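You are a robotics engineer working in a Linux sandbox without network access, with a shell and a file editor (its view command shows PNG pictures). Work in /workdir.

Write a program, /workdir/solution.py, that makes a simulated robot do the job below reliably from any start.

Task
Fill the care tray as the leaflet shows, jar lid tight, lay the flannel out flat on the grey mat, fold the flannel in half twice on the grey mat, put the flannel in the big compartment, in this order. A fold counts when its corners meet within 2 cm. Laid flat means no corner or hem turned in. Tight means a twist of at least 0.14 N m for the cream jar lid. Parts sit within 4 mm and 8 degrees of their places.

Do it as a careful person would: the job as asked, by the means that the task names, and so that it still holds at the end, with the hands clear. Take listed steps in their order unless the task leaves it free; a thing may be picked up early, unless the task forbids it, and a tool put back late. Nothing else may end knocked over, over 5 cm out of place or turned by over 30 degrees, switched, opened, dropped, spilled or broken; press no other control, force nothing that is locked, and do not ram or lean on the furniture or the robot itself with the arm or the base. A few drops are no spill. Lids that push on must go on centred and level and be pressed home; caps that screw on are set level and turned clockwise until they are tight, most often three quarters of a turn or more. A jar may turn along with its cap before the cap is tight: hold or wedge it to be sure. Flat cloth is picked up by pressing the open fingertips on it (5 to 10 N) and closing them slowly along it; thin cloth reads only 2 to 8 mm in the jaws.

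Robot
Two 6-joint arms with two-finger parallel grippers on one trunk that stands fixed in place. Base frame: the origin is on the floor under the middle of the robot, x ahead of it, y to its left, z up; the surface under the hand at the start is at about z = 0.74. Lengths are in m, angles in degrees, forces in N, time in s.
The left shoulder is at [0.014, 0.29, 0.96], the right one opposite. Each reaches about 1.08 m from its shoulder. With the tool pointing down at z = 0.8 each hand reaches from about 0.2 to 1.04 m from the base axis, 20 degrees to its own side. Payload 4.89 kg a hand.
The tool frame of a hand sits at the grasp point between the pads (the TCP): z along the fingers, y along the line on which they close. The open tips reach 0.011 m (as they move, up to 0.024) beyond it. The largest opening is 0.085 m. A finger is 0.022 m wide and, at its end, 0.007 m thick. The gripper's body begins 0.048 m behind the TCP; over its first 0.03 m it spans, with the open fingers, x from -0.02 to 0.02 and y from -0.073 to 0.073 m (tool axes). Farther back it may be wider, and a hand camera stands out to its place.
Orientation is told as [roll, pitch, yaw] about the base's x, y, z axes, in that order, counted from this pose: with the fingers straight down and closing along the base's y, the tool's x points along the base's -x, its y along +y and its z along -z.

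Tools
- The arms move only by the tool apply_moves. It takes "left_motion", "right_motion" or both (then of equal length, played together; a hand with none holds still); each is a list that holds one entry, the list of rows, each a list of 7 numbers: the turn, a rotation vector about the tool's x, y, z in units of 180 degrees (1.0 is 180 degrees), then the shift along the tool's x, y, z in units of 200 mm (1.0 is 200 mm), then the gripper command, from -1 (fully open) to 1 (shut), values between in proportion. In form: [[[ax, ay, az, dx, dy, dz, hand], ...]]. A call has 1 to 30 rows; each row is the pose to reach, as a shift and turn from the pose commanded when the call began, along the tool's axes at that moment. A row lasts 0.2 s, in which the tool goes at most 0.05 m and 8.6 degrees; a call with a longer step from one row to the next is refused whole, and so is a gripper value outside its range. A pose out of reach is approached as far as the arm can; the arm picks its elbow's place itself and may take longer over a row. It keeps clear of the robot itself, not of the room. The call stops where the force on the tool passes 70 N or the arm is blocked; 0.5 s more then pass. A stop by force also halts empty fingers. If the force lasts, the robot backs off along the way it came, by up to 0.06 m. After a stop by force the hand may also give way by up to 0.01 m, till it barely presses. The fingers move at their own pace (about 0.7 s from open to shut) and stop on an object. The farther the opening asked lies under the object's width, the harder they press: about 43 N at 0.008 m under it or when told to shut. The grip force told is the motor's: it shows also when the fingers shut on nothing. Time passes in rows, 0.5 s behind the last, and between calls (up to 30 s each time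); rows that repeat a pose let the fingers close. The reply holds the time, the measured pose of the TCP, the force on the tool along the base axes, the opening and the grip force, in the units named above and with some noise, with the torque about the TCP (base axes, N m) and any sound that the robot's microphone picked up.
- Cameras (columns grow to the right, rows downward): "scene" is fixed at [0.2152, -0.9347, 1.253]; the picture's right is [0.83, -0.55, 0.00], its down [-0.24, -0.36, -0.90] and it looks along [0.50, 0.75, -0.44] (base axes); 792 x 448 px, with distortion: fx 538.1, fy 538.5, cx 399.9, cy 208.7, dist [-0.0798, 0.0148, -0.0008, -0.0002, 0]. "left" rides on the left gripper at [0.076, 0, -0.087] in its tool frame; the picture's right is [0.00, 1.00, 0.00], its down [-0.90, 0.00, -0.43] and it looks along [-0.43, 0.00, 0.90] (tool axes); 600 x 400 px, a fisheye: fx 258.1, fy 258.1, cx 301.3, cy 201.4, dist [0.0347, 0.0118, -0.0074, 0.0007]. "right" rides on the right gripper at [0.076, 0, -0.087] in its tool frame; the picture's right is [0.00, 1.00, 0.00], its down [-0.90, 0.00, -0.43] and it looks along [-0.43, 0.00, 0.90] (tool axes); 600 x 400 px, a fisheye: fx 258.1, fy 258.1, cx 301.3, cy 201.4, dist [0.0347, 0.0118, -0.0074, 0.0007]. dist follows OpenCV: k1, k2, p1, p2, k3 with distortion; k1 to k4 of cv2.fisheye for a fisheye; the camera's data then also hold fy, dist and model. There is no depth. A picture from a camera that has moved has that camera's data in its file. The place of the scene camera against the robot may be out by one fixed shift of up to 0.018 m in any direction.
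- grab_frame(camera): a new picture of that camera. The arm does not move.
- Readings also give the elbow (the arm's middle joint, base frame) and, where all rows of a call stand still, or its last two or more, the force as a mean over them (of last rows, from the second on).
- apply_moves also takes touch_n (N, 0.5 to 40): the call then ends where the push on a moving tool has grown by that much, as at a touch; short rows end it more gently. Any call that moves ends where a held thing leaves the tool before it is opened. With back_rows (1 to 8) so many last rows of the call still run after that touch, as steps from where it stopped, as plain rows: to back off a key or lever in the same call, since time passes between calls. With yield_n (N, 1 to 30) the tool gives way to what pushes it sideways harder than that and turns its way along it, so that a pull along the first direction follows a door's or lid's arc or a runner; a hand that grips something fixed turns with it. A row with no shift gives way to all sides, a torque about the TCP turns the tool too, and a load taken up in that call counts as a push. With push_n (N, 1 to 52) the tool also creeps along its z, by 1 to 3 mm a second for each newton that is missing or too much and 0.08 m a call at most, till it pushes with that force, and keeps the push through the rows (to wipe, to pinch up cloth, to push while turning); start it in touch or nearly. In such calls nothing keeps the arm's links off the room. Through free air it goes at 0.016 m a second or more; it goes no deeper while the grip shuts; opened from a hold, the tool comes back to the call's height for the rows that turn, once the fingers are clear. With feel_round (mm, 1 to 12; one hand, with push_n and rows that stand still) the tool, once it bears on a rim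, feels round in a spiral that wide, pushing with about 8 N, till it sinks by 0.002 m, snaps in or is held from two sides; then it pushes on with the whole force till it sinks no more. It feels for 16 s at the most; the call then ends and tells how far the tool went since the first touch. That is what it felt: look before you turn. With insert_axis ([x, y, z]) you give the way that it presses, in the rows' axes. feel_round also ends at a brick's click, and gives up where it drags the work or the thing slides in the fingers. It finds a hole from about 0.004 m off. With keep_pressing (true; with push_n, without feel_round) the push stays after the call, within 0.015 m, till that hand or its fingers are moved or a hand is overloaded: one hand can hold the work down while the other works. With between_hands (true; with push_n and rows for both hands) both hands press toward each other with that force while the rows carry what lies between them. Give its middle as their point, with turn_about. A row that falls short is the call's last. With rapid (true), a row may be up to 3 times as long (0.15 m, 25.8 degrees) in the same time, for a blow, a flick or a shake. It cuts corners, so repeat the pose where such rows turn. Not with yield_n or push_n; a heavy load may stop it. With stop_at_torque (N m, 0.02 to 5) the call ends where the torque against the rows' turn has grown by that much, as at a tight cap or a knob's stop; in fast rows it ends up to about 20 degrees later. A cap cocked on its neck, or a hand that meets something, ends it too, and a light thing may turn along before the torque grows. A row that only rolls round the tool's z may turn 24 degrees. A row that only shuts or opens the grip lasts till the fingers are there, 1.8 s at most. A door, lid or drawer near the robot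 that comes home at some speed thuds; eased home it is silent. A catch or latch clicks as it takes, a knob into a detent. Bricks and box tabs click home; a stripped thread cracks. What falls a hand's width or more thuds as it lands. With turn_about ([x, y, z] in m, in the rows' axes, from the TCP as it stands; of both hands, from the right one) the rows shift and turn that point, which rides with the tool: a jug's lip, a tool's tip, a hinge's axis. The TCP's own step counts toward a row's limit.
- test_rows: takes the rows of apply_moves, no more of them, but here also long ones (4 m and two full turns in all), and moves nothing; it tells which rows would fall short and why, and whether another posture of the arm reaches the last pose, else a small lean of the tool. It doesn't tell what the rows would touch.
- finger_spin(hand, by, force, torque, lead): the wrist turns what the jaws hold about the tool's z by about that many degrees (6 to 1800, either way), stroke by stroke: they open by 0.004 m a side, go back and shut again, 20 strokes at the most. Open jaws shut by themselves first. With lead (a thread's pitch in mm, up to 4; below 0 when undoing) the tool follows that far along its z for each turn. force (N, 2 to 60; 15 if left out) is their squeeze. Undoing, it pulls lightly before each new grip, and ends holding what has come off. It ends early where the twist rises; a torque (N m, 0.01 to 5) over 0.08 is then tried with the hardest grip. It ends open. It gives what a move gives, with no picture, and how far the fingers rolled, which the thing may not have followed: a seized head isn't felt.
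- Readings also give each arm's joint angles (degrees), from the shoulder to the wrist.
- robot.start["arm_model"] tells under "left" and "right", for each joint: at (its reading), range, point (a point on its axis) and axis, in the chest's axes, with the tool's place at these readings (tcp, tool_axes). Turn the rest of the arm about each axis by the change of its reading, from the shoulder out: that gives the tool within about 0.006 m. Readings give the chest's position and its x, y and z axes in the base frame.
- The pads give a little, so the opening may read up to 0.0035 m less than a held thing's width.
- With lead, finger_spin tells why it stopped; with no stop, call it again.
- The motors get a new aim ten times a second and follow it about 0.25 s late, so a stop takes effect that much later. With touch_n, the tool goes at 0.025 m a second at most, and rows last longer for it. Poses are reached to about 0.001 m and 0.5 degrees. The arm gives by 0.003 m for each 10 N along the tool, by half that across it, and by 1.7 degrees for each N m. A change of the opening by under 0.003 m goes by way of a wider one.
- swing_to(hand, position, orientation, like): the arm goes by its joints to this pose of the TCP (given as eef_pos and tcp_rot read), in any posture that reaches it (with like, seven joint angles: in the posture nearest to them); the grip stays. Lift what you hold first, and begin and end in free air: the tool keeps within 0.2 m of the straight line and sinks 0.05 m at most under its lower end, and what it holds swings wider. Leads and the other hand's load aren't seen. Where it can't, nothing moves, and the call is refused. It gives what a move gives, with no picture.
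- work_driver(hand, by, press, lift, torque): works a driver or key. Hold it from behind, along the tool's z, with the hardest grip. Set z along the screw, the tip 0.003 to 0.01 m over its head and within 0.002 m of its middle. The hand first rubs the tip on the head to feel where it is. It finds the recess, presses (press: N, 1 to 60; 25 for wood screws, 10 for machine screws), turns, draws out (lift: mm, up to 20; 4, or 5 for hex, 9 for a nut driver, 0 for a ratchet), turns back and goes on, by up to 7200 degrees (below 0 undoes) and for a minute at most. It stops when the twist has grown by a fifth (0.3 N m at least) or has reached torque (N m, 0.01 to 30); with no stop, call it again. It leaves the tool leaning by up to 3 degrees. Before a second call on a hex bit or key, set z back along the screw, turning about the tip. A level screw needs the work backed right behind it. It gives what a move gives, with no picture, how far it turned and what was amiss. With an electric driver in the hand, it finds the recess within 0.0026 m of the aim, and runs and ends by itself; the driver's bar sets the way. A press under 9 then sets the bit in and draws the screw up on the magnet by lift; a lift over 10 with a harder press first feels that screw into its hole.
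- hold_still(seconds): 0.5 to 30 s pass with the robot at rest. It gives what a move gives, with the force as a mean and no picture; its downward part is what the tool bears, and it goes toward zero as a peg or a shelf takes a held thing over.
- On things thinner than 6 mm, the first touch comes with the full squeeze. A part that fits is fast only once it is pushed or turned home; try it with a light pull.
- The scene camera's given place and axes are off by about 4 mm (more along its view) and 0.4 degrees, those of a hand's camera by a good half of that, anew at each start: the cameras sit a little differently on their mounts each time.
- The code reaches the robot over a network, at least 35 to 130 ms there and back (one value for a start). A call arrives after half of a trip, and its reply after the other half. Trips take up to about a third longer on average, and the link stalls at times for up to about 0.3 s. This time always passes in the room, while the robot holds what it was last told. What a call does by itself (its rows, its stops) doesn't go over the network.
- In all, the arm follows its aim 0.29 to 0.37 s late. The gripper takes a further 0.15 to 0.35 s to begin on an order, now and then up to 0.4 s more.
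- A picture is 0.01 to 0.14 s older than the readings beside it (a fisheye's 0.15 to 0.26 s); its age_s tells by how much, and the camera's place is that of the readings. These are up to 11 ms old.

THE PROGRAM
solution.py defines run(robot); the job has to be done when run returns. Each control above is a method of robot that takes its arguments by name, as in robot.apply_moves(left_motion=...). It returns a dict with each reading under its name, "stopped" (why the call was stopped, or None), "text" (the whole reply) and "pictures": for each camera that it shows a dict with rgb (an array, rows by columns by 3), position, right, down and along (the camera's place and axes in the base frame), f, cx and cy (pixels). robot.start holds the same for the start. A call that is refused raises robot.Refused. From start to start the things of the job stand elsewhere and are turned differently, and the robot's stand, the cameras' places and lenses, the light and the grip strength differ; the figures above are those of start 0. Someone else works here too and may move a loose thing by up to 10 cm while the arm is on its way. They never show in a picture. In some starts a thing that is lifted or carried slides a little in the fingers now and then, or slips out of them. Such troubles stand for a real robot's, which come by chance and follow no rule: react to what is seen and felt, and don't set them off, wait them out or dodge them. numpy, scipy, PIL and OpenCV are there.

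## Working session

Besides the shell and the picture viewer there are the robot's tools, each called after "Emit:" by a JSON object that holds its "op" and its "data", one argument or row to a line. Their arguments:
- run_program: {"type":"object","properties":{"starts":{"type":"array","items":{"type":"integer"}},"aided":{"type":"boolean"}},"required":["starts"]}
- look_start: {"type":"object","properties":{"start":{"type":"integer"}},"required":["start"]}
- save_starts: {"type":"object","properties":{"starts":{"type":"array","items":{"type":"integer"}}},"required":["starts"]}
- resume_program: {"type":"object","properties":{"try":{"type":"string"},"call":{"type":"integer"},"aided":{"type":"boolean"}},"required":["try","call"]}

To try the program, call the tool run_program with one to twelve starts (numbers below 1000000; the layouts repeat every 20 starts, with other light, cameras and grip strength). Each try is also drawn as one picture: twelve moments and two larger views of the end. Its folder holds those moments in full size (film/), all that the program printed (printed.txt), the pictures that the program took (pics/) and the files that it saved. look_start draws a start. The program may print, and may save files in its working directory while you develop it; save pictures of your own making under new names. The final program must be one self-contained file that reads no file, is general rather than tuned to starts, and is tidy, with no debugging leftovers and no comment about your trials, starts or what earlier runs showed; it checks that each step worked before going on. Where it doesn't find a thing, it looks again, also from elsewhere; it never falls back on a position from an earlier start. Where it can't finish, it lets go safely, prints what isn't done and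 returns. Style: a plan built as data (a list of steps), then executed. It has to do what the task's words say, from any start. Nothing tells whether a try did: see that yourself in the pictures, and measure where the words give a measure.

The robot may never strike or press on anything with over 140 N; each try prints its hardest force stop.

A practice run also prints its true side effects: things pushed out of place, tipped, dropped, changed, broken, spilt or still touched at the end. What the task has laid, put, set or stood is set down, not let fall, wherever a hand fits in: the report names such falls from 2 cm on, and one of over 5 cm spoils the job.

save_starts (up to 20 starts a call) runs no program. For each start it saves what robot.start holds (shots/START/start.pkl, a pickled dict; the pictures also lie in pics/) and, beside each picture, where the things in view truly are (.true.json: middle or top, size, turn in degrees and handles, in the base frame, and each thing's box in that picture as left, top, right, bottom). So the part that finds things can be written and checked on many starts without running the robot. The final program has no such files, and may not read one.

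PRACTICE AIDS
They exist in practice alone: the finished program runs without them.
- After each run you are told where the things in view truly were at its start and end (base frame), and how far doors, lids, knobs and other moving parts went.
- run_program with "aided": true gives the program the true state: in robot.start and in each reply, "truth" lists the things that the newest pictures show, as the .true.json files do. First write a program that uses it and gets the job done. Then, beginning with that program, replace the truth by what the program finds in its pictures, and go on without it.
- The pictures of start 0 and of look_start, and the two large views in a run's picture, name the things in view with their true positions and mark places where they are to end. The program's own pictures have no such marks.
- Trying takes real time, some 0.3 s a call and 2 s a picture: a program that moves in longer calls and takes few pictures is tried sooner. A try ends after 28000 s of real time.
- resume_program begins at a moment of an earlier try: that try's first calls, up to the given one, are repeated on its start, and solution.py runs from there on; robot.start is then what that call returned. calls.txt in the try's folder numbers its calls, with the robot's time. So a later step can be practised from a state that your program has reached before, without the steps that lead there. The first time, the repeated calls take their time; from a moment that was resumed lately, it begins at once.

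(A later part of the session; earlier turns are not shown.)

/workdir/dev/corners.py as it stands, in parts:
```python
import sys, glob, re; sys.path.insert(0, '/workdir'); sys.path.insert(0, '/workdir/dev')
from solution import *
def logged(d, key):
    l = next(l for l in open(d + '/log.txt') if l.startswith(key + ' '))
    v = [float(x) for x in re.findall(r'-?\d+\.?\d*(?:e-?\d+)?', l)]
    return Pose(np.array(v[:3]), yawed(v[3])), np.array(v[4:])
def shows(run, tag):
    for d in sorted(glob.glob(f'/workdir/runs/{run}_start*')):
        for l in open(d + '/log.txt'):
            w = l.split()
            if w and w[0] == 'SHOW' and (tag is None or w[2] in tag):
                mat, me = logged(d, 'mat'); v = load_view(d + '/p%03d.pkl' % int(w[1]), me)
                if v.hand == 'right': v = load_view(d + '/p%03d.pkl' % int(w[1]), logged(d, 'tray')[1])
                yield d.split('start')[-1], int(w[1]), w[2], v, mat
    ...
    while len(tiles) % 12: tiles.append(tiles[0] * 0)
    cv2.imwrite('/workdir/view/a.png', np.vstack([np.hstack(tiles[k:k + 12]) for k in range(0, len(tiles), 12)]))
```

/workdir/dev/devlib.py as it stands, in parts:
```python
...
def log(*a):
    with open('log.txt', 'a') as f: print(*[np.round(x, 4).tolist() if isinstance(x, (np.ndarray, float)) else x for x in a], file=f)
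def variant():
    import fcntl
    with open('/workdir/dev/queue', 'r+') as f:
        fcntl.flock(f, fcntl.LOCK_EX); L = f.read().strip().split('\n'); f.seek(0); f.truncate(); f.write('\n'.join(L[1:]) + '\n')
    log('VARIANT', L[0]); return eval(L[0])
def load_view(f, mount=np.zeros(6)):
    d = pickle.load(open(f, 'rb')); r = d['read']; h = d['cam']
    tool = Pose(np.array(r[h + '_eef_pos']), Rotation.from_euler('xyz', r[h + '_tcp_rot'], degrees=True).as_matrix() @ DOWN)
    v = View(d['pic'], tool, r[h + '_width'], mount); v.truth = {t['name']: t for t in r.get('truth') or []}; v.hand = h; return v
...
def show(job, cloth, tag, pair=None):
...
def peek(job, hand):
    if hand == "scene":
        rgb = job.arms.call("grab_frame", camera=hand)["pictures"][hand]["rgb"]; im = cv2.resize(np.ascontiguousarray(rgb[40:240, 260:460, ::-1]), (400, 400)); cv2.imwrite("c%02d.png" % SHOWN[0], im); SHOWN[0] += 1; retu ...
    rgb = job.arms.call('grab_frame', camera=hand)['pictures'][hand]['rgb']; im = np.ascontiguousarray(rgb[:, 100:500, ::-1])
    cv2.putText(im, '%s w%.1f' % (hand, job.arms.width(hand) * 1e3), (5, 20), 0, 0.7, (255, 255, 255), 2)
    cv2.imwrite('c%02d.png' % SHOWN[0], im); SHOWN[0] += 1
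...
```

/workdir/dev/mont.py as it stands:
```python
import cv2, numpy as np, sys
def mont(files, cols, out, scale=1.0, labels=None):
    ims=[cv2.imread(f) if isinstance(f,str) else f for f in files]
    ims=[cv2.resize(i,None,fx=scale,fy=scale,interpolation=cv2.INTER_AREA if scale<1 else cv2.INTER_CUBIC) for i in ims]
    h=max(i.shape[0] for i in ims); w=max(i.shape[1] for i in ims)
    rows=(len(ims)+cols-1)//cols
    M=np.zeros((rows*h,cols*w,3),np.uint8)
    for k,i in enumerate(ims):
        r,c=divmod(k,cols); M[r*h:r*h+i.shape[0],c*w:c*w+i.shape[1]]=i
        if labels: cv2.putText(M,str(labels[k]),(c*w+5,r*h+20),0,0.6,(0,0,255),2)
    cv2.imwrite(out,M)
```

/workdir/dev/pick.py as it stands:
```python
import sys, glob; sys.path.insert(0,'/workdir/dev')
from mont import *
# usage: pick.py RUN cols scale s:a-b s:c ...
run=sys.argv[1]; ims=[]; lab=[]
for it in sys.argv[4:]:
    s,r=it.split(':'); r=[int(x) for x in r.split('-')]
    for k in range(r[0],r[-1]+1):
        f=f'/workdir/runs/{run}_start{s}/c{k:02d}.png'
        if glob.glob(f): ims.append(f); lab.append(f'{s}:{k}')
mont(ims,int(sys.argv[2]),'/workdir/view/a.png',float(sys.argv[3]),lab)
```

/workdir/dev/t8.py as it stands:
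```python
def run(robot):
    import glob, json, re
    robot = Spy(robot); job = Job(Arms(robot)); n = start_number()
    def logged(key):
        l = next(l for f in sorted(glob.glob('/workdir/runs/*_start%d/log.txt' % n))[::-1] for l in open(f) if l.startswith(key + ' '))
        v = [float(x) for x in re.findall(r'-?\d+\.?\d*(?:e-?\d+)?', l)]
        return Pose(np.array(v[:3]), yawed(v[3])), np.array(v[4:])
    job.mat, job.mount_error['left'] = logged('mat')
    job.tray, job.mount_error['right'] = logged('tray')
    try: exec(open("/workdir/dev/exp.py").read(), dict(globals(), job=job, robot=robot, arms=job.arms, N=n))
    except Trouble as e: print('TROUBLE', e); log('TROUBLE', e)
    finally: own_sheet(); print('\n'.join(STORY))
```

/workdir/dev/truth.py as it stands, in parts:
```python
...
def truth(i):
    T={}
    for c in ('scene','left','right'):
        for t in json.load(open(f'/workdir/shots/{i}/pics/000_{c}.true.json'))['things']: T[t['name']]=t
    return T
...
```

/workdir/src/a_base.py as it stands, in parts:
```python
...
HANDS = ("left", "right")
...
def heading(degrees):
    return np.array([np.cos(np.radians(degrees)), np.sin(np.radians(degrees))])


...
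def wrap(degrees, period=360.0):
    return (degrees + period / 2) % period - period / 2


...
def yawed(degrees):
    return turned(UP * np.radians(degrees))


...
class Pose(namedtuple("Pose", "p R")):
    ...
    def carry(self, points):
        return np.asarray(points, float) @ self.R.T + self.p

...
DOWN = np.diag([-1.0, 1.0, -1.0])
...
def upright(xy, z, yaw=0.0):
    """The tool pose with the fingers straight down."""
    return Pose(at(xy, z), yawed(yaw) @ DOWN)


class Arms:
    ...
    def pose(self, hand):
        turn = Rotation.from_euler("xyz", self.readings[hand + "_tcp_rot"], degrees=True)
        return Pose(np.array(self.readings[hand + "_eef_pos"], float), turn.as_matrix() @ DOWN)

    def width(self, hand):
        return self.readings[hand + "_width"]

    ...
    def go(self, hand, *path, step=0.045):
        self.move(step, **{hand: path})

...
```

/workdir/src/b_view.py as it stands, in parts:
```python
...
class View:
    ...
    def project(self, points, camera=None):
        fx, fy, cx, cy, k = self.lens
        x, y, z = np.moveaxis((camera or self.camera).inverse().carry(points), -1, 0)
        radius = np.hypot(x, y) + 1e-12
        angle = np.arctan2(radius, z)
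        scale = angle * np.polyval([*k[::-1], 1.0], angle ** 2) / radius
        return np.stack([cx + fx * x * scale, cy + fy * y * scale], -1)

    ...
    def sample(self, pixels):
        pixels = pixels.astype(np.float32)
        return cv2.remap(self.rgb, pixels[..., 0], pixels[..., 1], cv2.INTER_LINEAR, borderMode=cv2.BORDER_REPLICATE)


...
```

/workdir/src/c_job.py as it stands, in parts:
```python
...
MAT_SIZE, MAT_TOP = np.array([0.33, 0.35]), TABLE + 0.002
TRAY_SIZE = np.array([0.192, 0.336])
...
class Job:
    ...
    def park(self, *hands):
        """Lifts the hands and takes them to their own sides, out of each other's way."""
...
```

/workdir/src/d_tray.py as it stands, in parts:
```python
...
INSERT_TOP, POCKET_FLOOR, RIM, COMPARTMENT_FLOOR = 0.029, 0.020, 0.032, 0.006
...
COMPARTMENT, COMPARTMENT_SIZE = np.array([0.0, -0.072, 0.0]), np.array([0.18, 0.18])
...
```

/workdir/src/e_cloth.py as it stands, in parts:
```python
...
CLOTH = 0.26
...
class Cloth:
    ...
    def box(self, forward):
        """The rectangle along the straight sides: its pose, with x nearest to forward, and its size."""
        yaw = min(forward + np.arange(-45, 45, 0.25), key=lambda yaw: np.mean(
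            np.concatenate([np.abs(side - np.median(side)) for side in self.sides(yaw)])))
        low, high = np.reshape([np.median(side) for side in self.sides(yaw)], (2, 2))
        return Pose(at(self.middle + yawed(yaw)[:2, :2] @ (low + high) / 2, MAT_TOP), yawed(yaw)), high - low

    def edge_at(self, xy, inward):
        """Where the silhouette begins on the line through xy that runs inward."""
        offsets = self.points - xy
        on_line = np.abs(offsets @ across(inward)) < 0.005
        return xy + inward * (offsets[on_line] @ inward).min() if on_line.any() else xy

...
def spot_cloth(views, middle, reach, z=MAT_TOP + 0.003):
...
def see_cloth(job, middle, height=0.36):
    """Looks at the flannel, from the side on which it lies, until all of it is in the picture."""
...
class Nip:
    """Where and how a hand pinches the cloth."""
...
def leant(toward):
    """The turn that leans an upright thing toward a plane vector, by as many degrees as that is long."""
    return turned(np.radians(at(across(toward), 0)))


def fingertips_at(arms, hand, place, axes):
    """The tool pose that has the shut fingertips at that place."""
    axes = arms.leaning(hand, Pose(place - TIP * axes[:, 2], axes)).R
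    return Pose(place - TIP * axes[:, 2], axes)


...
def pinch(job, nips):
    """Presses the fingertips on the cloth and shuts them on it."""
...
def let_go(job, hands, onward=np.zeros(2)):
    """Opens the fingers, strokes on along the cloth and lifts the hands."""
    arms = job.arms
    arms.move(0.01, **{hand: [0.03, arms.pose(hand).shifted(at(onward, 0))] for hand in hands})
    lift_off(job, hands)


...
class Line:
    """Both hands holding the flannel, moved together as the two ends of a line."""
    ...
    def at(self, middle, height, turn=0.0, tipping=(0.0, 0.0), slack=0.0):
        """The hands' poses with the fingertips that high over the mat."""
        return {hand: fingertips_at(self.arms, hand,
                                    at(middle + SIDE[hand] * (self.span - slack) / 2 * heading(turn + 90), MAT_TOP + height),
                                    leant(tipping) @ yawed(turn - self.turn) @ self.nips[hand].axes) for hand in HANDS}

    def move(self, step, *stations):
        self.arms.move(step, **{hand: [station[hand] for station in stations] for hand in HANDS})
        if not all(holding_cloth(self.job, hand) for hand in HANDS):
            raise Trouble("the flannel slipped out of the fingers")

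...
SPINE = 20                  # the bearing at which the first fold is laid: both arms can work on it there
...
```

```bash
cd /workdir && diff <(sed -n '/^def holding_cloth/,/^def lift_off/p;/^def hang_in_half/,/^def pinch_layers\|^def stow/p;/^P = /p' runs/032_start81/solution.py) <(sed -n '/^def holding_cloth/,/^def lift_off/p;/^def hang_in_half/,/^def stow/p;/^P = /p' solution.py); for r in 032 034; do echo $r; cat runs/${r}_start*/log.txt | grep "^#" | awk '{t=substr($3,3)} /push_n.: 8/{printf "%d%s ", t-p, (/ l \[.* r \[/?"":"s")} /t=/{p=t} END{print ""}'; done
```

```text
1c1
< P = dict(rounds=25, bare=0.003, drag=0.01, ltilt=18, stilt=20, aoff=0.0, share=1.0, tol=0.007, until=1e9, iron=6)
---
> P = dict(rounds=25, bare=0.003, drag=0.01, ltilt=18, stilt=15, aoff=0.0, share=1.0, tol=0.007, until=1e9, iron=6, gentle=True)
22,24c22,24
< def touch_down(job, nips, hover=0.1):
<     job.arms.move(**{hand: [nip.opening, nip_pose(job, hand, nip, hover)] for hand, nip in nips.items()})
<     for step, height in ((0.03, min(hover, 0.017)), (0.005, 0.003)):
---
> def touch_down(job, nips):
>     job.arms.move(**{hand: [nip.opening, nip_pose(job, hand, nip, 0.1)] for hand, nip in nips.items()})
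>     for step, height in ((0.03, 0.017), (0.005, 0.003)):
28,30c28,30
< def pinch(job, nips, until=SHUT, hover=0.1):
<     """Presses the fingertips on the cloth and shuts them; tells whether every hand has caught it."""
<     touch_down(job, nips, hover)
---
> def pinch(job, nips):
>     """Presses the fingertips on the cloth and shuts them on it."""
>     touch_down(job, nips)
34c34
<     count = int((min(nip.opening for nip in nips.values()) - until) / 0.0033) + 1
---
>     count = int(min(nip.opening for nip in nips.values()) / 0.0033) + 1
40c40
<                         for opening in [*np.linspace(nip.opening, until, count), until]]
---
>                         for opening in [*np.linspace(nip.opening, SHUT, count), SHUT]]
42c42,43
<     return all(holding_cloth(job, hand) for hand in nips)
---
>     if not all(holding_cloth(job, hand) for hand in nips):
>         raise Trouble("the flannel was not caught")
49,50c50
<     if not pinch(job, nips):
<         raise Trouble("the flannel was not caught")
---
>     pinch(job, nips)
94c94
< def pinch_layers(job, hand, edge, inward, yaw):
---
> def stow(job):
032
6s 6 4s 6 5 7 5s 2 3 4 3 3 3 4 8 3s 4s 9s 4 2 3 4 5 7 2 3s 3s 7s 4s 2s 9 11 3 3 3 9s 5 4 5 1 9 3s 3s 9s 4s 4 4 5 6 2 3s 4s 5s 2s 11 6 4 4 4 3 9 11 4s 5s 7 8 3 4 2 12 5 10 4 8 4 10 9s 10 3 2 3 4 3 4 4s 7 4 2 3 12 8 3s 3s 9s 7 11 3 3 7 12 3s 4s 6s 10 3 4 3 4 4 3 3 4 3 10s 10 4 3 4 3 3 9 8 3s 4s 11s 4s 6 4 9 13 3s 4s 6s 4s 3 4 4 9 11 4 9 12 12 5 9 11 10 12 10s 6 12 4 4 4 5 13 3s 3s 9s 7 10 3 4 5s 5 11 4 3 4 3 5 11 3 3 4 11 2s 3s 6s 6s 6 6 3 5 11 3s 3s 4s 1s 10 10s 6s 9s 3 3 1 6s 5s 
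034
3s 4 4 3 4 4 4 4 4 3s 4s 9 3 4 3 5 13 3s 3s 3s 3 4 4 3 3 3 3 4 4 4 4 3 3s 4 9 4 4 3 4 3 3s 3 3 3 4 7 12 3s 3s 3 3 3 3 4 3 4s 4 4 3s 4 4 4 7 3s 4 4 10 12 3s 4 4 4 13 3s 9 4 3 4 13 3s 3s 4 3 4 6 11 2s 
```

```bash
cd /workdir && cat > dev/edge.py <<'EOF'
import sys; sys.path.insert(0, '/workdir/dev')
from corners import *
tiles = []
for run in sys.argv[1:]:
    for s, n, tag, v, mat in shows(run, ['fold1']):
        d = glob.glob(f'/workdir/runs/{run}_start{s}')[0]; me = logged(d, 'mat')[1]
        vs = [v] + [load_view(f, me) for f in [d + '/p%03d.pkl' % (n - 2)] if glob.glob(f)]
        cl = spot_cloth(vs, mat.xy, 0.3); box, size = cl.box(20); left = box.R[:2, 1]; e = cl.edge_at(box.xy, -left)
        a, b = np.meshgrid(np.arange(0.05, -0.05, -0.0005), np.arange(0.015, -0.035, -0.0004), indexing='ij')
        pts = at(e, MAT_TOP + 0.003) + a[..., None] * box.R[:, 0] + b[..., None] * box.R[:, 1]
        im = vs[-1].sample(vs[-1].project(pts)); m = np.median(im[:, 70:], (0, 1)); im = np.clip((im / m - 1) * 350 + 150, 0, 255).astype(np.uint8)[..., ::-1].copy()
        hang = [l.split() for l in open(d + '/log.txt')]; k = next(i for i, l in enumerate(hang) if l[:2] == ['SHOW', str(n)])
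        h = next((l[1] for l in hang[k:] if l and l[0] == 'HANG'), '-')
        cv2.putText(im, '%s %s' % (s, h[2:]), (2, 12), 0, 0.45, (0, 0, 255), 1); tiles.append(im)
while len(tiles) % 11: tiles.append(tiles[0] * 0)
cv2.imwrite('/workdir/view/a.png', np.vstack([np.hstack(tiles[k:k + 11]) for k in range(0, len(tiles), 11)]))
EOF
python3 dev/edge.py 032 034
```

```text
(no output)
```

View /workdir/view/a.png

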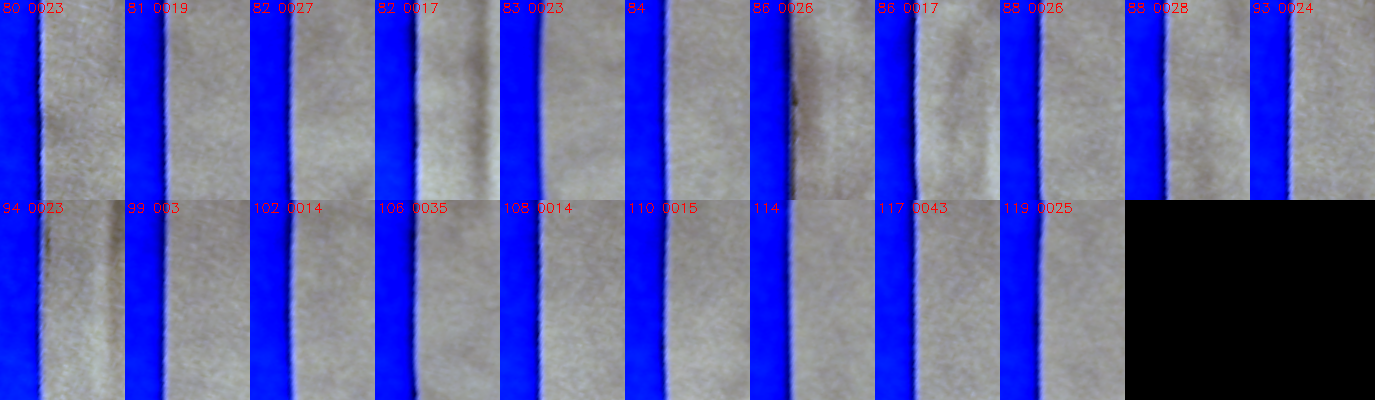

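```bash
cd /workdir; python3 dev/pick.py 034 8 0.6 101:1-8 103:3-10 104:0-7 107:1-8 106:1-8
```

```text
(no output)
```

View /workdir/view/a.png

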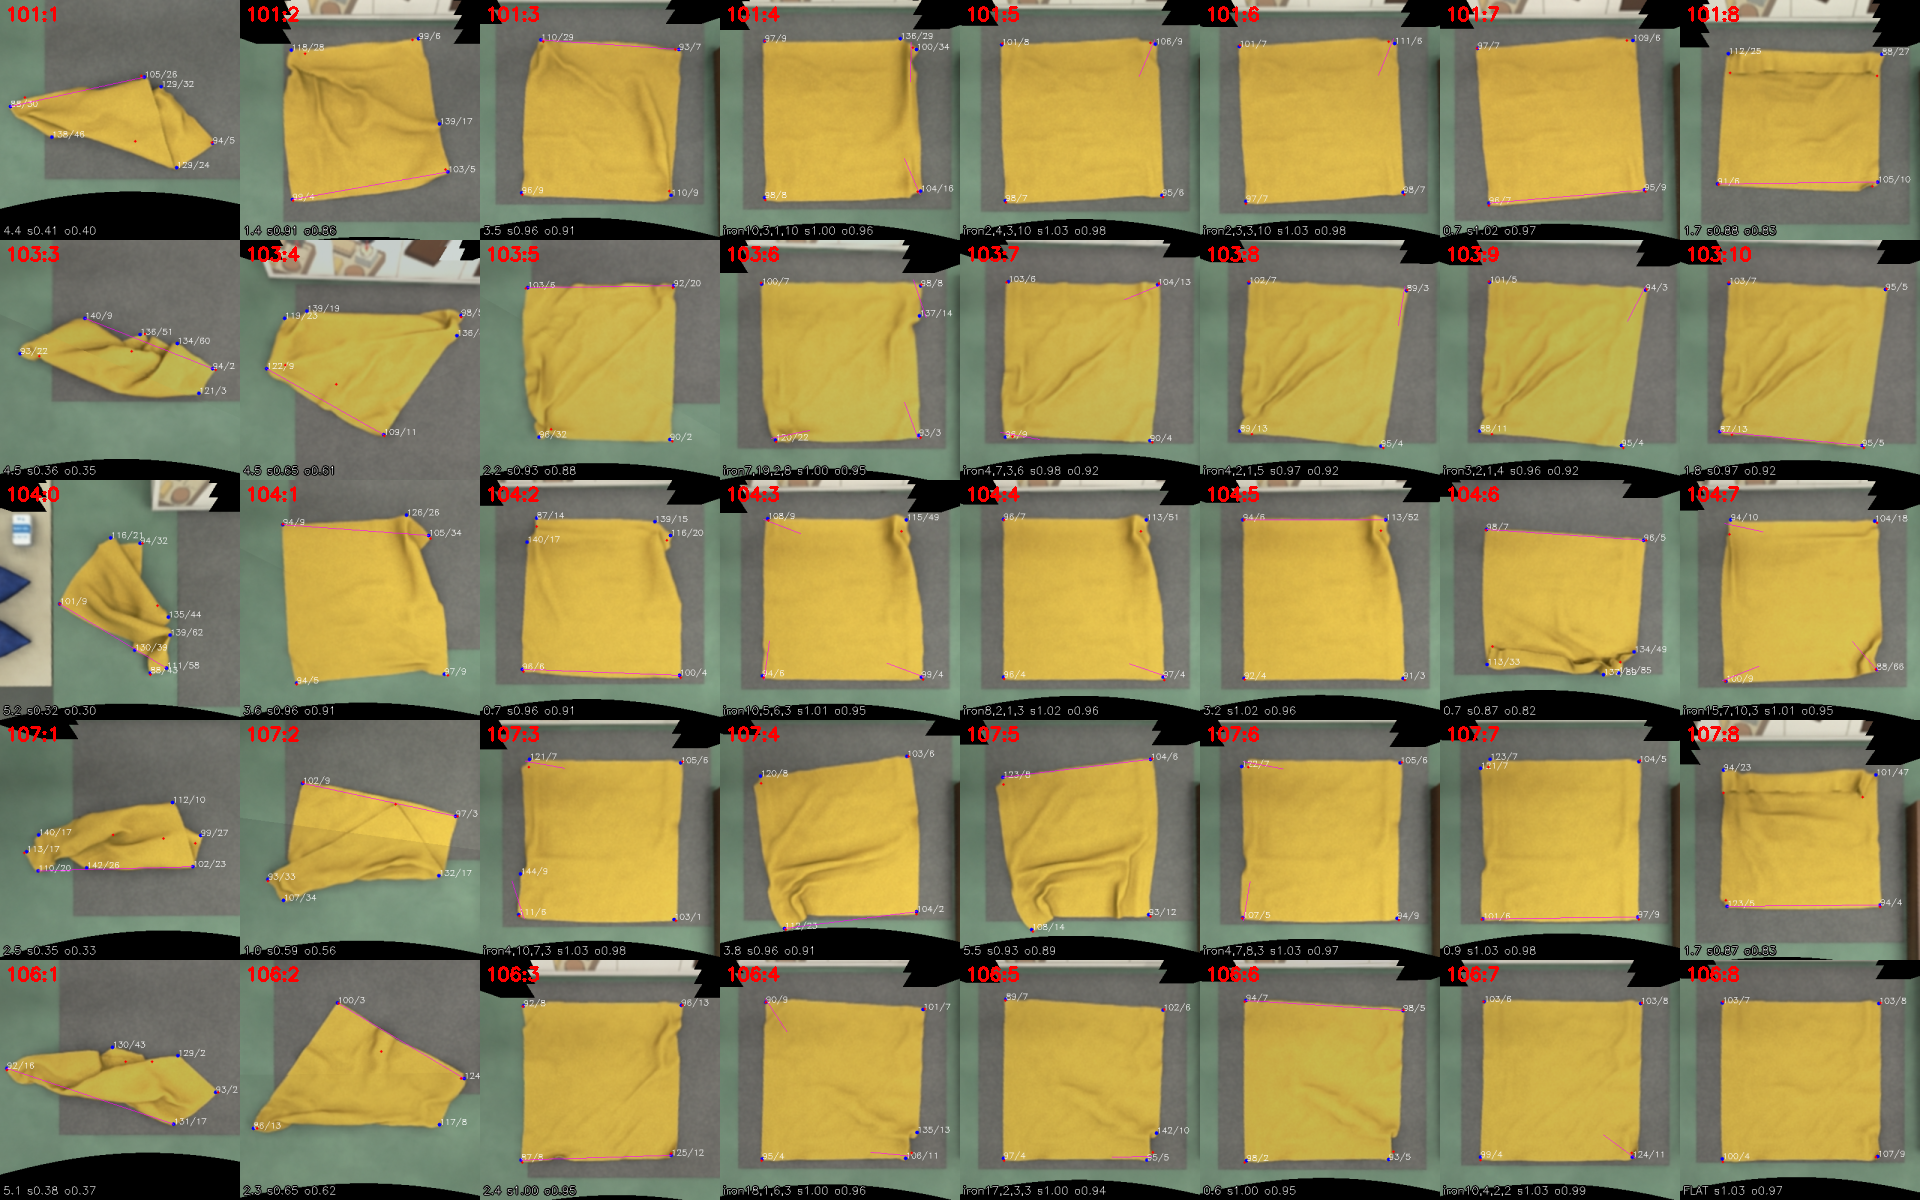

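```bash
cd /workdir
cat > dev/exp.py <<'EOF'
V = dict(d0=0.002, s=0.016, tilt=18, rin=0.012, rtilt=15, aoff=0.0); V.update(variant()); STORY.append(str(V))
def fold2():
    cloth = job.cloth = see_cloth(job, job.mat.xy, 0.28)
    box, _ = cloth.box(SPINE)
    along, left = box.R[:2, 0], box.R[:2, 1]
    middle = box.xy + V["aoff"] * along
    nips = {"left": Nip(cloth.edge_at(middle, -left) - (V['d0'] + V['s']) * left, along, 0.034, tipping=V['tilt'] * left, slide=V['s']),
            "right": Nip(cloth.edge_at(middle, left) + V['rin'] * left, along, 0.034, tipping=-V['rtilt'] * left)}
    line = Line(job, nips); pinch(job, nips); peek(job, 'left')
    turn, way, end = box.yaw, -along, job.mat.xy - 0.07 * along
    STORY.append('w %.1f %.1f z %.1f' % (arms.width('left') * 1e3, arms.width('right') * 1e3, arms.pose('left').p[2] * 1e3))
    line.move(0.02, line.at(line.middle, 0.06, line.turn)); peek(job, 'left')
    high, start = CLOTH / 2 + 0.017, end - 0.18 * way
    line.move(0.02, *(line.at(line.middle + share * (start - line.middle), high, line.turn + share * (turn - line.turn)) for share in np.linspace(0, 1, 8))); peek(job, 'left')
    line.move(0.015, line.at(start + 0.015 * way, high - 0.037, turn), line.at(end - 0.04 * way, 0.027, turn, 20 * way), line.at(end, 0.014, turn, 20 * way))
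    let_go(job, HANDS, 0.015 * way)
    show(job, see_cloth(job, end - 0.06 * way, 0.28), 'fold2')
fold2()
EOF
sed -i 's#finally: own_sheet(); print#finally: own_sheet(); os.system("cp /workdir/view/e.png /workdir/view/e_%s.png" % os.path.basename(os.getcwd())[:3]); print#' dev/t8.py
printf "dict(s=0.016)\ndict(s=0.016,d0=0.005)\ndict(s=0.021,d0=0.002)\n" > dev/queue; dev/mk t8
```

```text
(no output)
```

Emit:
{"op": "resume_program", "data": {
  "try": "034_start110",
  "call": 86,
  "aided": true
}}

```text
start 110: the program ran to its end; ended at 254 s after 19 calls; force stops 0; side effects: none; picture: runs/035_start110/film.png
truly, at the start (base frame, m): care tray middle [0.682, -0.25, 0.756], turned -91.0 degrees; black polish tin middle [0.652, -0.459, 0.751], turned -117.0 degrees; brown polish tin middle [0.691, -0.559, 0.751], turned 166.0 degrees; suede block middle [0.899, -0.513, 0.753], turned -180.0 degrees; horsehair brush middle [0.393, -0.384, 0.756], turned 15.0 degrees; shoe cream jar middle [0.831, -0.396, 0.762], turned -109.0 degrees; cream jar lid middle [0.777, -0.489, 0.747], turned -97.0 degrees; flannel middle [0.735, 0.324, 0.756], its own corners [[0.634, 0.346, 0.744], [0.722, 0.29, 0.741], [0.829, 0.266, 0.741], [0.744, 0.394, 0.741]], 27% lying open; grey mat top [0.728, 0.045, 0.742], turned -90.0 degrees; big compartment top [0.61, -0.249, 0.746], turned -91.0 degrees; heel block middle [0.617, -0.653, 0.754], turned -90.0 degrees
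truly, at the end (base frame, m): care tray middle [0.682, -0.25, 0.756], turned -91.0 degrees; black polish tin middle [0.652, -0.459, 0.751], turned -117.0 degrees; brown polish tin middle [0.691, -0.559, 0.751], turned 166.0 degrees; suede block middle [0.899, -0.513, 0.753], turned -180.0 degrees; horsehair brush middle [0.393, -0.384, 0.756], turned 15.0 degrees; shoe cream jar middle [0.831, -0.396, 0.762], turned -109.0 degrees; cream jar lid middle [0.777, -0.489, 0.747], turned -97.0 degrees; flannel middle [0.715, 0.037, 0.748], its own corners [[0.751, 0.113, 0.743], [0.76, 0.113, 0.745], [0.76, 0.121, 0.748], [0.753, 0.117, 0.754]], 26% lying open; grey mat top [0.728, 0.045, 0.742], turned -90.0 degrees; big compartment top [0.61, -0.249, 0.746], turned -91.0 degrees; leaflet middle [0.991, 0.06, 0.873], turned -89.0 degrees; heel block middle [0.617, -0.653, 0.754], turned -90.0 degrees; heel trim middle [0.701, -0.653, 0.756], turned -90.0 degrees; steel shank middle [0.668, -0.731, 0.772], turned -90.0 degrees
{'d0': 0.002, 's': 0.016, 'tilt': 18, 'rin': 0.012, 'rtilt': 15, 'aoff': 0.0}
w 2.7 3.7 z 769.4
[[-6,-1,-4],[3,-4,-2],[5,3,1],[-3,2,7]]
fold2 s0.28 o0.26 gap 13
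```

Emit:
{"op": "resume_program", "data": {
  "try": "034_start110",
  "call": 86,
  "aided": true
}}

```text
start 110: the program ran to its end; ended at 258 s after 19 calls; force stops 0; side effects: none; picture: runs/036_start110/film.png
truly, at the start (base frame, m): care tray middle [0.682, -0.25, 0.756], turned -91.0 degrees; black polish tin middle [0.652, -0.459, 0.751], turned -117.0 degrees; brown polish tin middle [0.691, -0.559, 0.751], turned 166.0 degrees; suede block middle [0.899, -0.513, 0.753], turned -180.0 degrees; horsehair brush middle [0.393, -0.384, 0.756], turned 15.0 degrees; shoe cream jar middle [0.831, -0.396, 0.762], turned -109.0 degrees; cream jar lid middle [0.777, -0.489, 0.747], turned -97.0 degrees; flannel middle [0.735, 0.324, 0.756], its own corners [[0.634, 0.346, 0.744], [0.722, 0.29, 0.741], [0.829, 0.266, 0.741], [0.744, 0.394, 0.741]], 27% lying open; grey mat top [0.728, 0.045, 0.742], turned -90.0 degrees; big compartment top [0.61, -0.249, 0.746], turned -91.0 degrees; heel block middle [0.617, -0.653, 0.754], turned -90.0 degrees
truly, at the end (base frame, m): care tray middle [0.682, -0.25, 0.756], turned -91.0 degrees; black polish tin middle [0.652, -0.459, 0.751], turned -117.0 degrees; brown polish tin middle [0.691, -0.559, 0.751], turned 166.0 degrees; suede block middle [0.899, -0.513, 0.753], turned -180.0 degrees; horsehair brush middle [0.393, -0.384, 0.756], turned 15.0 degrees; shoe cream jar middle [0.831, -0.396, 0.762], turned -109.0 degrees; cream jar lid middle [0.777, -0.489, 0.747], turned -97.0 degrees; flannel middle [0.712, 0.035, 0.751], its own corners [[0.753, 0.105, 0.743], [0.758, 0.114, 0.747], [0.76, 0.114, 0.749], [0.756, 0.11, 0.752]], 25% lying open; grey mat top [0.728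, 0.045, 0.742], turned -90.0 degrees; big compartment top [0.61, -0.249, 0.746], turned -91.0 degrees; leaflet middle [0.991, 0.06, 0.873], turned -89.0 degrees; heel block middle [0.617, -0.653, 0.754], turned -90.0 degrees; heel trim middle [0.701, -0.653, 0.756], turned -90.0 degrees; steel shank middle [0.668, -0.731, 0.772], turned -90.0 degrees
{'d0': 0.005, 's': 0.016, 'tilt': 18, 'rin': 0.012, 'rtilt': 15, 'aoff': 0.0}
w 2.6 3.6 z 769.6
[[-5,-5,-5],[2,3,-1],[4,2,1],[-1,-1,4]]
fold2 s0.27 o0.25 gap 12
```

Emit:
{"op": "resume_program", "data": {
  "try": "034_start110",
  "call": 86,
  "aided": true
}}

```text
start 110: the program ran to its end; ended at 258 s after 19 calls; force stops 0; side effects: none; picture: runs/037_start110/film.png
truly, at the start (base frame, m): care tray middle [0.682, -0.25, 0.756], turned -91.0 degrees; black polish tin middle [0.652, -0.459, 0.751], turned -117.0 degrees; brown polish tin middle [0.691, -0.559, 0.751], turned 166.0 degrees; suede block middle [0.899, -0.513, 0.753], turned -180.0 degrees; horsehair brush middle [0.393, -0.384, 0.756], turned 15.0 degrees; shoe cream jar middle [0.831, -0.396, 0.762], turned -109.0 degrees; cream jar lid middle [0.777, -0.489, 0.747], turned -97.0 degrees; flannel middle [0.735, 0.324, 0.756], its own corners [[0.634, 0.346, 0.744], [0.722, 0.29, 0.741], [0.829, 0.266, 0.741], [0.744, 0.394, 0.741]], 27% lying open; grey mat top [0.728, 0.045, 0.742], turned -90.0 degrees; big compartment top [0.61, -0.249, 0.746], turned -91.0 degrees; heel block middle [0.617, -0.653, 0.754], turned -90.0 degrees
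truly, at the end (base frame, m): care tray middle [0.682, -0.25, 0.756], turned -91.0 degrees; black polish tin middle [0.652, -0.459, 0.751], turned -117.0 degrees; brown polish tin middle [0.691, -0.559, 0.751], turned 166.0 degrees; suede block middle [0.899, -0.513, 0.753], turned -180.0 degrees; horsehair brush middle [0.393, -0.384, 0.756], turned 15.0 degrees; shoe cream jar middle [0.831, -0.396, 0.762], turned -109.0 degrees; cream jar lid middle [0.777, -0.489, 0.747], turned -97.0 degrees; flannel middle [0.711, 0.039, 0.751], its own corners [[0.734, 0.107, 0.743], [0.733, 0.114, 0.743], [0.754, 0.121, 0.744], [0.75, 0.117, 0.75]], 25% lying open; grey mat top [0.728, 0.045, 0.742], turned -90.0 degrees; big compartment top [0.61, -0.249, 0.746], turned -91.0 degrees; leaflet middle [0.991, 0.06, 0.873], turned -89.0 degrees; heel block middle [0.617, -0.653, 0.754], turned -90.0 degrees; heel trim middle [0.701, -0.653, 0.756], turned -90.0 degrees; steel shank middle [0.668, -0.731, 0.772], turned -90.0 degrees
{'d0': 0.002, 's': 0.021, 'tilt': 18, 'rin': 0.012, 'rtilt': 15, 'aoff': 0.0}
w 2.9 2.3 z 769.6
[[-11,-5,-2],[-9,2,-2],[13,2,-1],[8,0,5]]
fold2 s0.27 o0.25 gap 24
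```

```bash
cd /workdir; python3 -c "
import cv2, numpy as np
ims=[cv2.imread('view/e_%s.png'%k) for k in ('035','036','037')]
cv2.imwrite('view/a.png', np.vstack([i[:, :1280] for i in ims]))"; grep "^#" runs/037_start110/log.txt | sed -n 7,12p | cut -c1-200
```

```text
#7 apply t=228  l [0.6918, 0.1128, 0.772] [0.1, -0.2, -70.0] F[-0.1, 0.0, 0.0] w0.0342 r [0.7335, -0.0008, 0.7709] [-0.2, -15.2, 110.0] F[0.8, 0.1, -1.0] w0.0344
#8 apply t=236 {'push_n': 8} l [0.6976, 0.1001, 0.7696] [0.0, -18.1, -70.1] F[1.1, -0.6, 7.7] w0.0029 r [0.7332, 0.0004, 0.7698] [0.2, -15.0, 110.4] F[0.0, 0.1, 7.0] w0.0023
#9 pic left FL [[0.583, 0.062, 0.747], [0.582, 0.062, 0.743], [0.809, 0.15, 0.744], [0.802, 0.144, 0.75]] open 0.44 top 0.773
#10 apply t=237  l [0.6964, 0.0986, 0.8198] [-0.4, -17.8, -70.0] F[0.2, -0.2, 0.7] w0.0029 r [0.7327, -0.001, 0.8193] [0.3, -15.0, 109.9] F[0.1, 0.7, 0.5] w0.0023
#11 pic left FL [[0.596, 0.067, 0.746], [0.595, 0.066, 0.743], [0.793, 0.142, 0.744], [0.786, 0.136, 0.751]] open 0.38 top 0.817
#12 apply t=241  l [0.8121, 0.135, 0.911] [0.1, -17.8, -70.1] F[0.0, -1.6, -0.4] w0.0029 r [0.8484, 0.0347, 0.9127] [-1.0, -14.9, 110.3] F[-0.1, 0.6, 0.0] w0.0023
```

View /workdir/view/a.png

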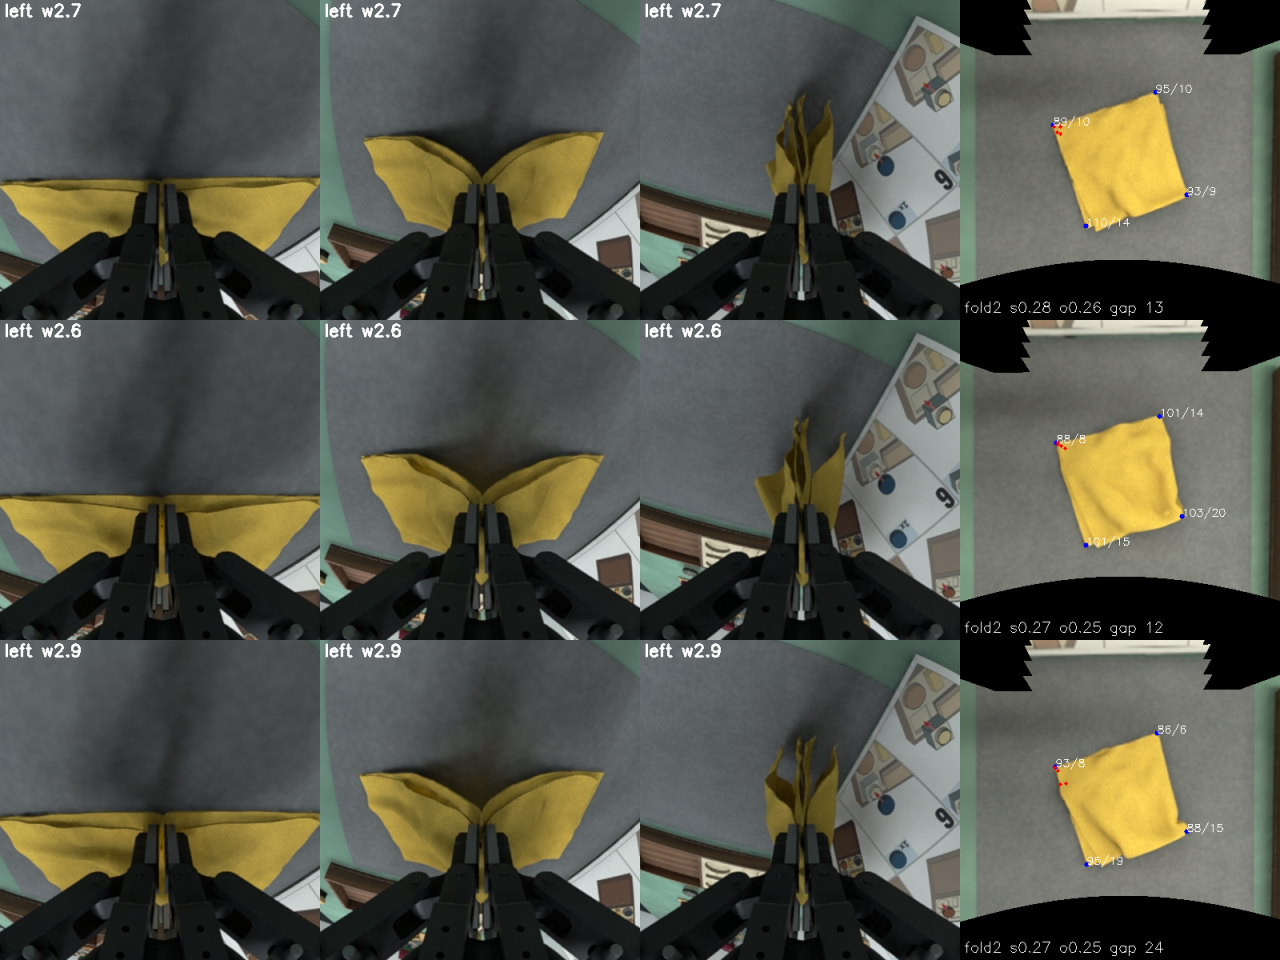

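```bash
cd /workdir && grep -h "^#13 " runs/03[567]_start110/log.txt | cut -c1-160
cat > dev/exp.py <<'EOF'
V = dict(d0=0.003, s=0.016, tilt=18, rin=0.012, rtilt=15, aoff=0.0, L=0.118, ramp=0.075, dip=0.022, outer=-0.006, inner=0.022, stilt=8, sweep=0.5, stow=True); V.update(variant()); STORY.append(str(V))
def corners(tag, frame):
    c = np.array(robot.truth['flannel']['own_corners']); STORY.append('%s %s' % (tag, np.round((c - c.mean(0)) @ frame * 1000).astype(int).T.tolist()))
def fold2():
    cloth = job.cloth = see_cloth(job, job.mat.xy, 0.28)
    box, _ = cloth.box(SPINE)
    along, left = box.R[:2, 0], box.R[:2, 1]
    middle = box.xy + V["aoff"] * along
    nips = {"left": Nip(cloth.edge_at(middle, -left) - (V['d0'] + V['s']) * left, along, 0.034, tipping=V['tilt'] * left, slide=V['s']),
            "right": Nip(cloth.edge_at(middle, left) + V['rin'] * left, along, 0.034, tipping=-V['rtilt'] * left)}
    line = Line(job, nips); pinch(job, nips)
    turn, way, end = box.yaw, -along, job.mat.xy - 0.10 * along
    STORY.append('w %.1f %.1f z %.1f' % (arms.width('left') * 1e3, arms.width('right') * 1e3, arms.pose('left').p[2] * 1e3))
    high, start = CLOTH / 2 + 0.017, end - 0.22 * way
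    line.move(0.02, *(line.at(line.middle + share * (start - line.middle), high, line.turn + share * (turn - line.turn)) for share in np.linspace(0, 1, 8)))
    line.move(0.015, line.at(start + 0.005 * way, V['L'], turn), line.at(start + V['ramp'] * way, V['L'] - V['dip'], turn)); peek(job, 'left')
    line.move(0.015, line.at(end - 0.04 * way, 0.027, turn, 20 * way), line.at(end, 0.014, turn, 20 * way))
    let_go(job, HANDS, 0.015 * way)
    show(job, see_cloth(job, end - 0.06 * way, 0.28), 'fold2')
def stow2():
    cloth = job.cloth
    job.park("left")
    box, _ = cloth.box(SPINE)
    inward = box.R[:2, 0]; edge = cloth.edge_at(box.xy, inward)
    pinch(job, {'right': Nip(edge + inward * (V['outer'] + V['inner']) / 2, inward, V['inner'] - V['outer'], V['sweep'], -V['stilt'] * inward, SPINE - 90)})
    peek(job, 'right'); corners('pinched w%.1f' % (arms.width('right') * 1e3), box.R)
    yaw = wrap(job.tray.yaw, 90)
    way, middle = heading(yaw - 90), job.tray.carry(COMPARTMENT)[:2]
    wall, rim = middle - way * TRAY_SIZE[0] / 2, job.tray.p[2] + RIM
    def past_wall(distance, height, lean=0):
        return fingertips_at(arms, "right", at(wall + distance * way, rim + height), leant(lean * way) @ yawed(yaw) @ DOWN)
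    here = arms.pose("right")
    arms.go("right", upright(here.xy + 0.02 * inward, 0.84, here.yaw), upright(here.xy + 0.05 * inward, 0.92, here.yaw), past_wall(-0.05, 0.125), step=0.025)
    peek(job, 'right'); corners('hanging', yawed(yaw + 90))
    arms.go("right", past_wall(-0.04, 0.095), past_wall(0.0, 0.095), past_wall(0.04, 0.08, 8), past_wall(0.075, 0.046, 15),
            past_wall(0.116, 0.01, 15), past_wall(0.149, COMPARTMENT_FLOOR - RIM + 0.011, 15), step=0.012)
    let_go(job, ["right"])
    show(job, see_cloth(job, middle, 0.28), "stowed")
fold2()
if V['stow']: stow2()
EOF
printf "dict(s=0.021,d0=0.002,inner=0.022)\ndict(inner=0.028)\ndict(inner=0.034,outer=-0.004)\n" > dev/queue
```

```text
#13 pic left FL [[0.8, 0.124, 0.771], [0.803, 0.129, 0.763], [0.813, 0.144, 0.764], [0.839, 0.15, 0.777]] open 0.1 top 0.905
#13 pic left FL [[0.808, 0.12, 0.768], [0.809, 0.133, 0.763], [0.82, 0.138, 0.765], [0.861, 0.142, 0.778]] open 0.12 top 0.907
#13 pic left FL [[0.794, 0.125, 0.777], [0.812, 0.135, 0.763], [0.826, 0.142, 0.765], [0.848, 0.147, 0.778]] open 0.1 top 0.907
```

Emit:
{"op": "resume_program", "data": {
  "try": "034_start110",
  "call": 86,
  "aided": true
}}

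```text
start 110: the program ran to its end; ended at 289 s after 30 calls; force stops 0; side effects: none; picture: runs/038_start110/film.png
truly, at the start (base frame, m): care tray middle [0.682, -0.25, 0.756], turned -91.0 degrees; black polish tin middle [0.652, -0.459, 0.751], turned -117.0 degrees; brown polish tin middle [0.691, -0.559, 0.751], turned 166.0 degrees; suede block middle [0.899, -0.513, 0.753], turned -180.0 degrees; horsehair brush middle [0.393, -0.384, 0.756], turned 15.0 degrees; shoe cream jar middle [0.831, -0.396, 0.762], turned -109.0 degrees; cream jar lid middle [0.777, -0.489, 0.747], turned -97.0 degrees; flannel middle [0.735, 0.324, 0.756], its own corners [[0.634, 0.346, 0.744], [0.722, 0.29, 0.741], [0.829, 0.266, 0.741], [0.744, 0.394, 0.741]], 27% lying open; grey mat top [0.728, 0.045, 0.742], turned -90.0 degrees; big compartment top [0.61, -0.249, 0.746], turned -91.0 degrees; heel block middle [0.617, -0.653, 0.754], turned -90.0 degrees
truly, at the end (base frame, m): care tray middle [0.682, -0.25, 0.756], turned -91.0 degrees; black polish tin middle [0.652, -0.459, 0.751], turned -117.0 degrees; brown polish tin middle [0.691, -0.559, 0.751], turned 166.0 degrees; suede block middle [0.899, -0.513, 0.753], turned -180.0 degrees; horsehair brush middle [0.393, -0.384, 0.756], turned 15.0 degrees; shoe cream jar middle [0.831, -0.396, 0.762], turned -109.0 degrees; cream jar lid middle [0.777, -0.489, 0.747], turned -97.0 degrees; flannel middle [0.61, -0.247, 0.751], its own corners [[0.546, -0.19, 0.747], [0.552, -0.179, 0.754], [0.55, -0.173, 0.757], [0.545, -0.195, 0.759]], 26% lying open; grey mat top [0.728, 0.045, 0.742], turned -90.0 degrees; big compartment top [0.61, -0.249, 0.746], turned -91.0 degrees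; right blue pump middle [0.679, 0.587, 0.781], turned -180.0 degrees; left blue pump middle [0.768, 0.587, 0.781], turned -180.0 degrees; heel block middle [0.617, -0.653, 0.754], turned -90.0 degrees; heel trim middle [0.701, -0.653, 0.756], turned -90.0 degrees
{'d0': 0.002, 's': 0.021, 'tilt': 18, 'rin': 0.012, 'rtilt': 15, 'aoff': 0.0, 'L': 0.118, 'ramp': 0.075, 'dip': 0.022, 'outer': -0.006, 'inner': 0.022, 'stilt': 8, 'sweep': 0.5, 'stow': True}
w 1.5 2.9 z 769.5
[[-10,3,-4],[3,-2,-2],[6,2,0],[1,-4,6]]
fold2 s0.27 o0.25 gap 16
pinched w3.2 [[-9, 4, 7, -2], [2, -2, 2, -2], [-5, -2, 0, 7]]
hanging [[-11, -6, 0, 18], [0, -4, -2, 6], [1, -8, -12, 18]]
[[-6,2,-7],[5,-4,0],[11,-1,3],[-11,3,5]]
stowed s0.29 o0.26 gap 22
```

Emit:
{"op": "resume_program", "data": {
  "try": "034_start110",
  "call": 86,
  "aided": true
}}

```text
start 110: the program ran to its end; ended at 290 s after 30 calls; force stops 0; side effects: none; picture: runs/039_start110/film.png
truly, at the start (base frame, m): care tray middle [0.682, -0.25, 0.756], turned -91.0 degrees; black polish tin middle [0.652, -0.459, 0.751], turned -117.0 degrees; brown polish tin middle [0.691, -0.559, 0.751], turned 166.0 degrees; suede block middle [0.899, -0.513, 0.753], turned -180.0 degrees; horsehair brush middle [0.393, -0.384, 0.756], turned 15.0 degrees; shoe cream jar middle [0.831, -0.396, 0.762], turned -109.0 degrees; cream jar lid middle [0.777, -0.489, 0.747], turned -97.0 degrees; flannel middle [0.735, 0.324, 0.756], its own corners [[0.634, 0.346, 0.744], [0.722, 0.29, 0.741], [0.829, 0.266, 0.741], [0.744, 0.394, 0.741]], 27% lying open; grey mat top [0.728, 0.045, 0.742], turned -90.0 degrees; big compartment top [0.61, -0.249, 0.746], turned -91.0 degrees; heel block middle [0.617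, -0.653, 0.754], turned -90.0 degrees
truly, at the end (base frame, m): care tray middle [0.682, -0.25, 0.756], turned -91.0 degrees; black polish tin middle [0.652, -0.459, 0.751], turned -117.0 degrees; brown polish tin middle [0.691, -0.559, 0.751], turned 166.0 degrees; suede block middle [0.899, -0.513, 0.753], turned -180.0 degrees; horsehair brush middle [0.393, -0.384, 0.756], turned 15.0 degrees; shoe cream jar middle [0.831, -0.396, 0.762], turned -109.0 degrees; cream jar lid middle [0.777, -0.489, 0.747], turned -97.0 degrees; flannel middle [0.609, -0.249, 0.753], its own corners [[0.584, -0.186, 0.749], [0.552, -0.178, 0.749], [0.543, -0.178, 0.752], [0.545, -0.193, 0.756]], 26% lying open; grey mat top [0.728, 0.045, 0.742], turned -90.0 degrees; big compartment top [0.61, -0.249, 0.746], turned -91.0 degrees; right blue pump middle [0.679, 0.587, 0.781], turned -180.0 degrees; left blue pump middle [0.768, 0.587, 0.781], turned -180.0 degrees; heel block middle [0.617, -0.653, 0.754], turned -90.0 degrees; heel trim middle [0.701, -0.653, 0.756], turned -90.0 degrees
{'d0': 0.003, 's': 0.016, 'tilt': 18, 'rin': 0.012, 'rtilt': 15, 'aoff': 0.0, 'L': 0.118, 'ramp': 0.075, 'dip': 0.022, 'outer': -0.006, 'inner': 0.028, 'stilt': 8, 'sweep': 0.5, 'stow': True}
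w 3.5 3.9 z 769.4
[[-31,-12,0],[10,0,-3],[16,9,-2],[5,3,7]]
fold2 s0.28 o0.26 gap 50
pinched w6.1 [[-30, 10, 17, 3], [-12, -1, 9, 4], [1, -3, -4, 7]]
hanging [[-23, -5, 13, 15], [-15, -3, 11, 7], [18, -12, -10, 5]]
[[-1,-28,-3],[6,4,-3],[5,13,0],[-10,11,4]]
stowed s0.29 o0.26 gap 41
```

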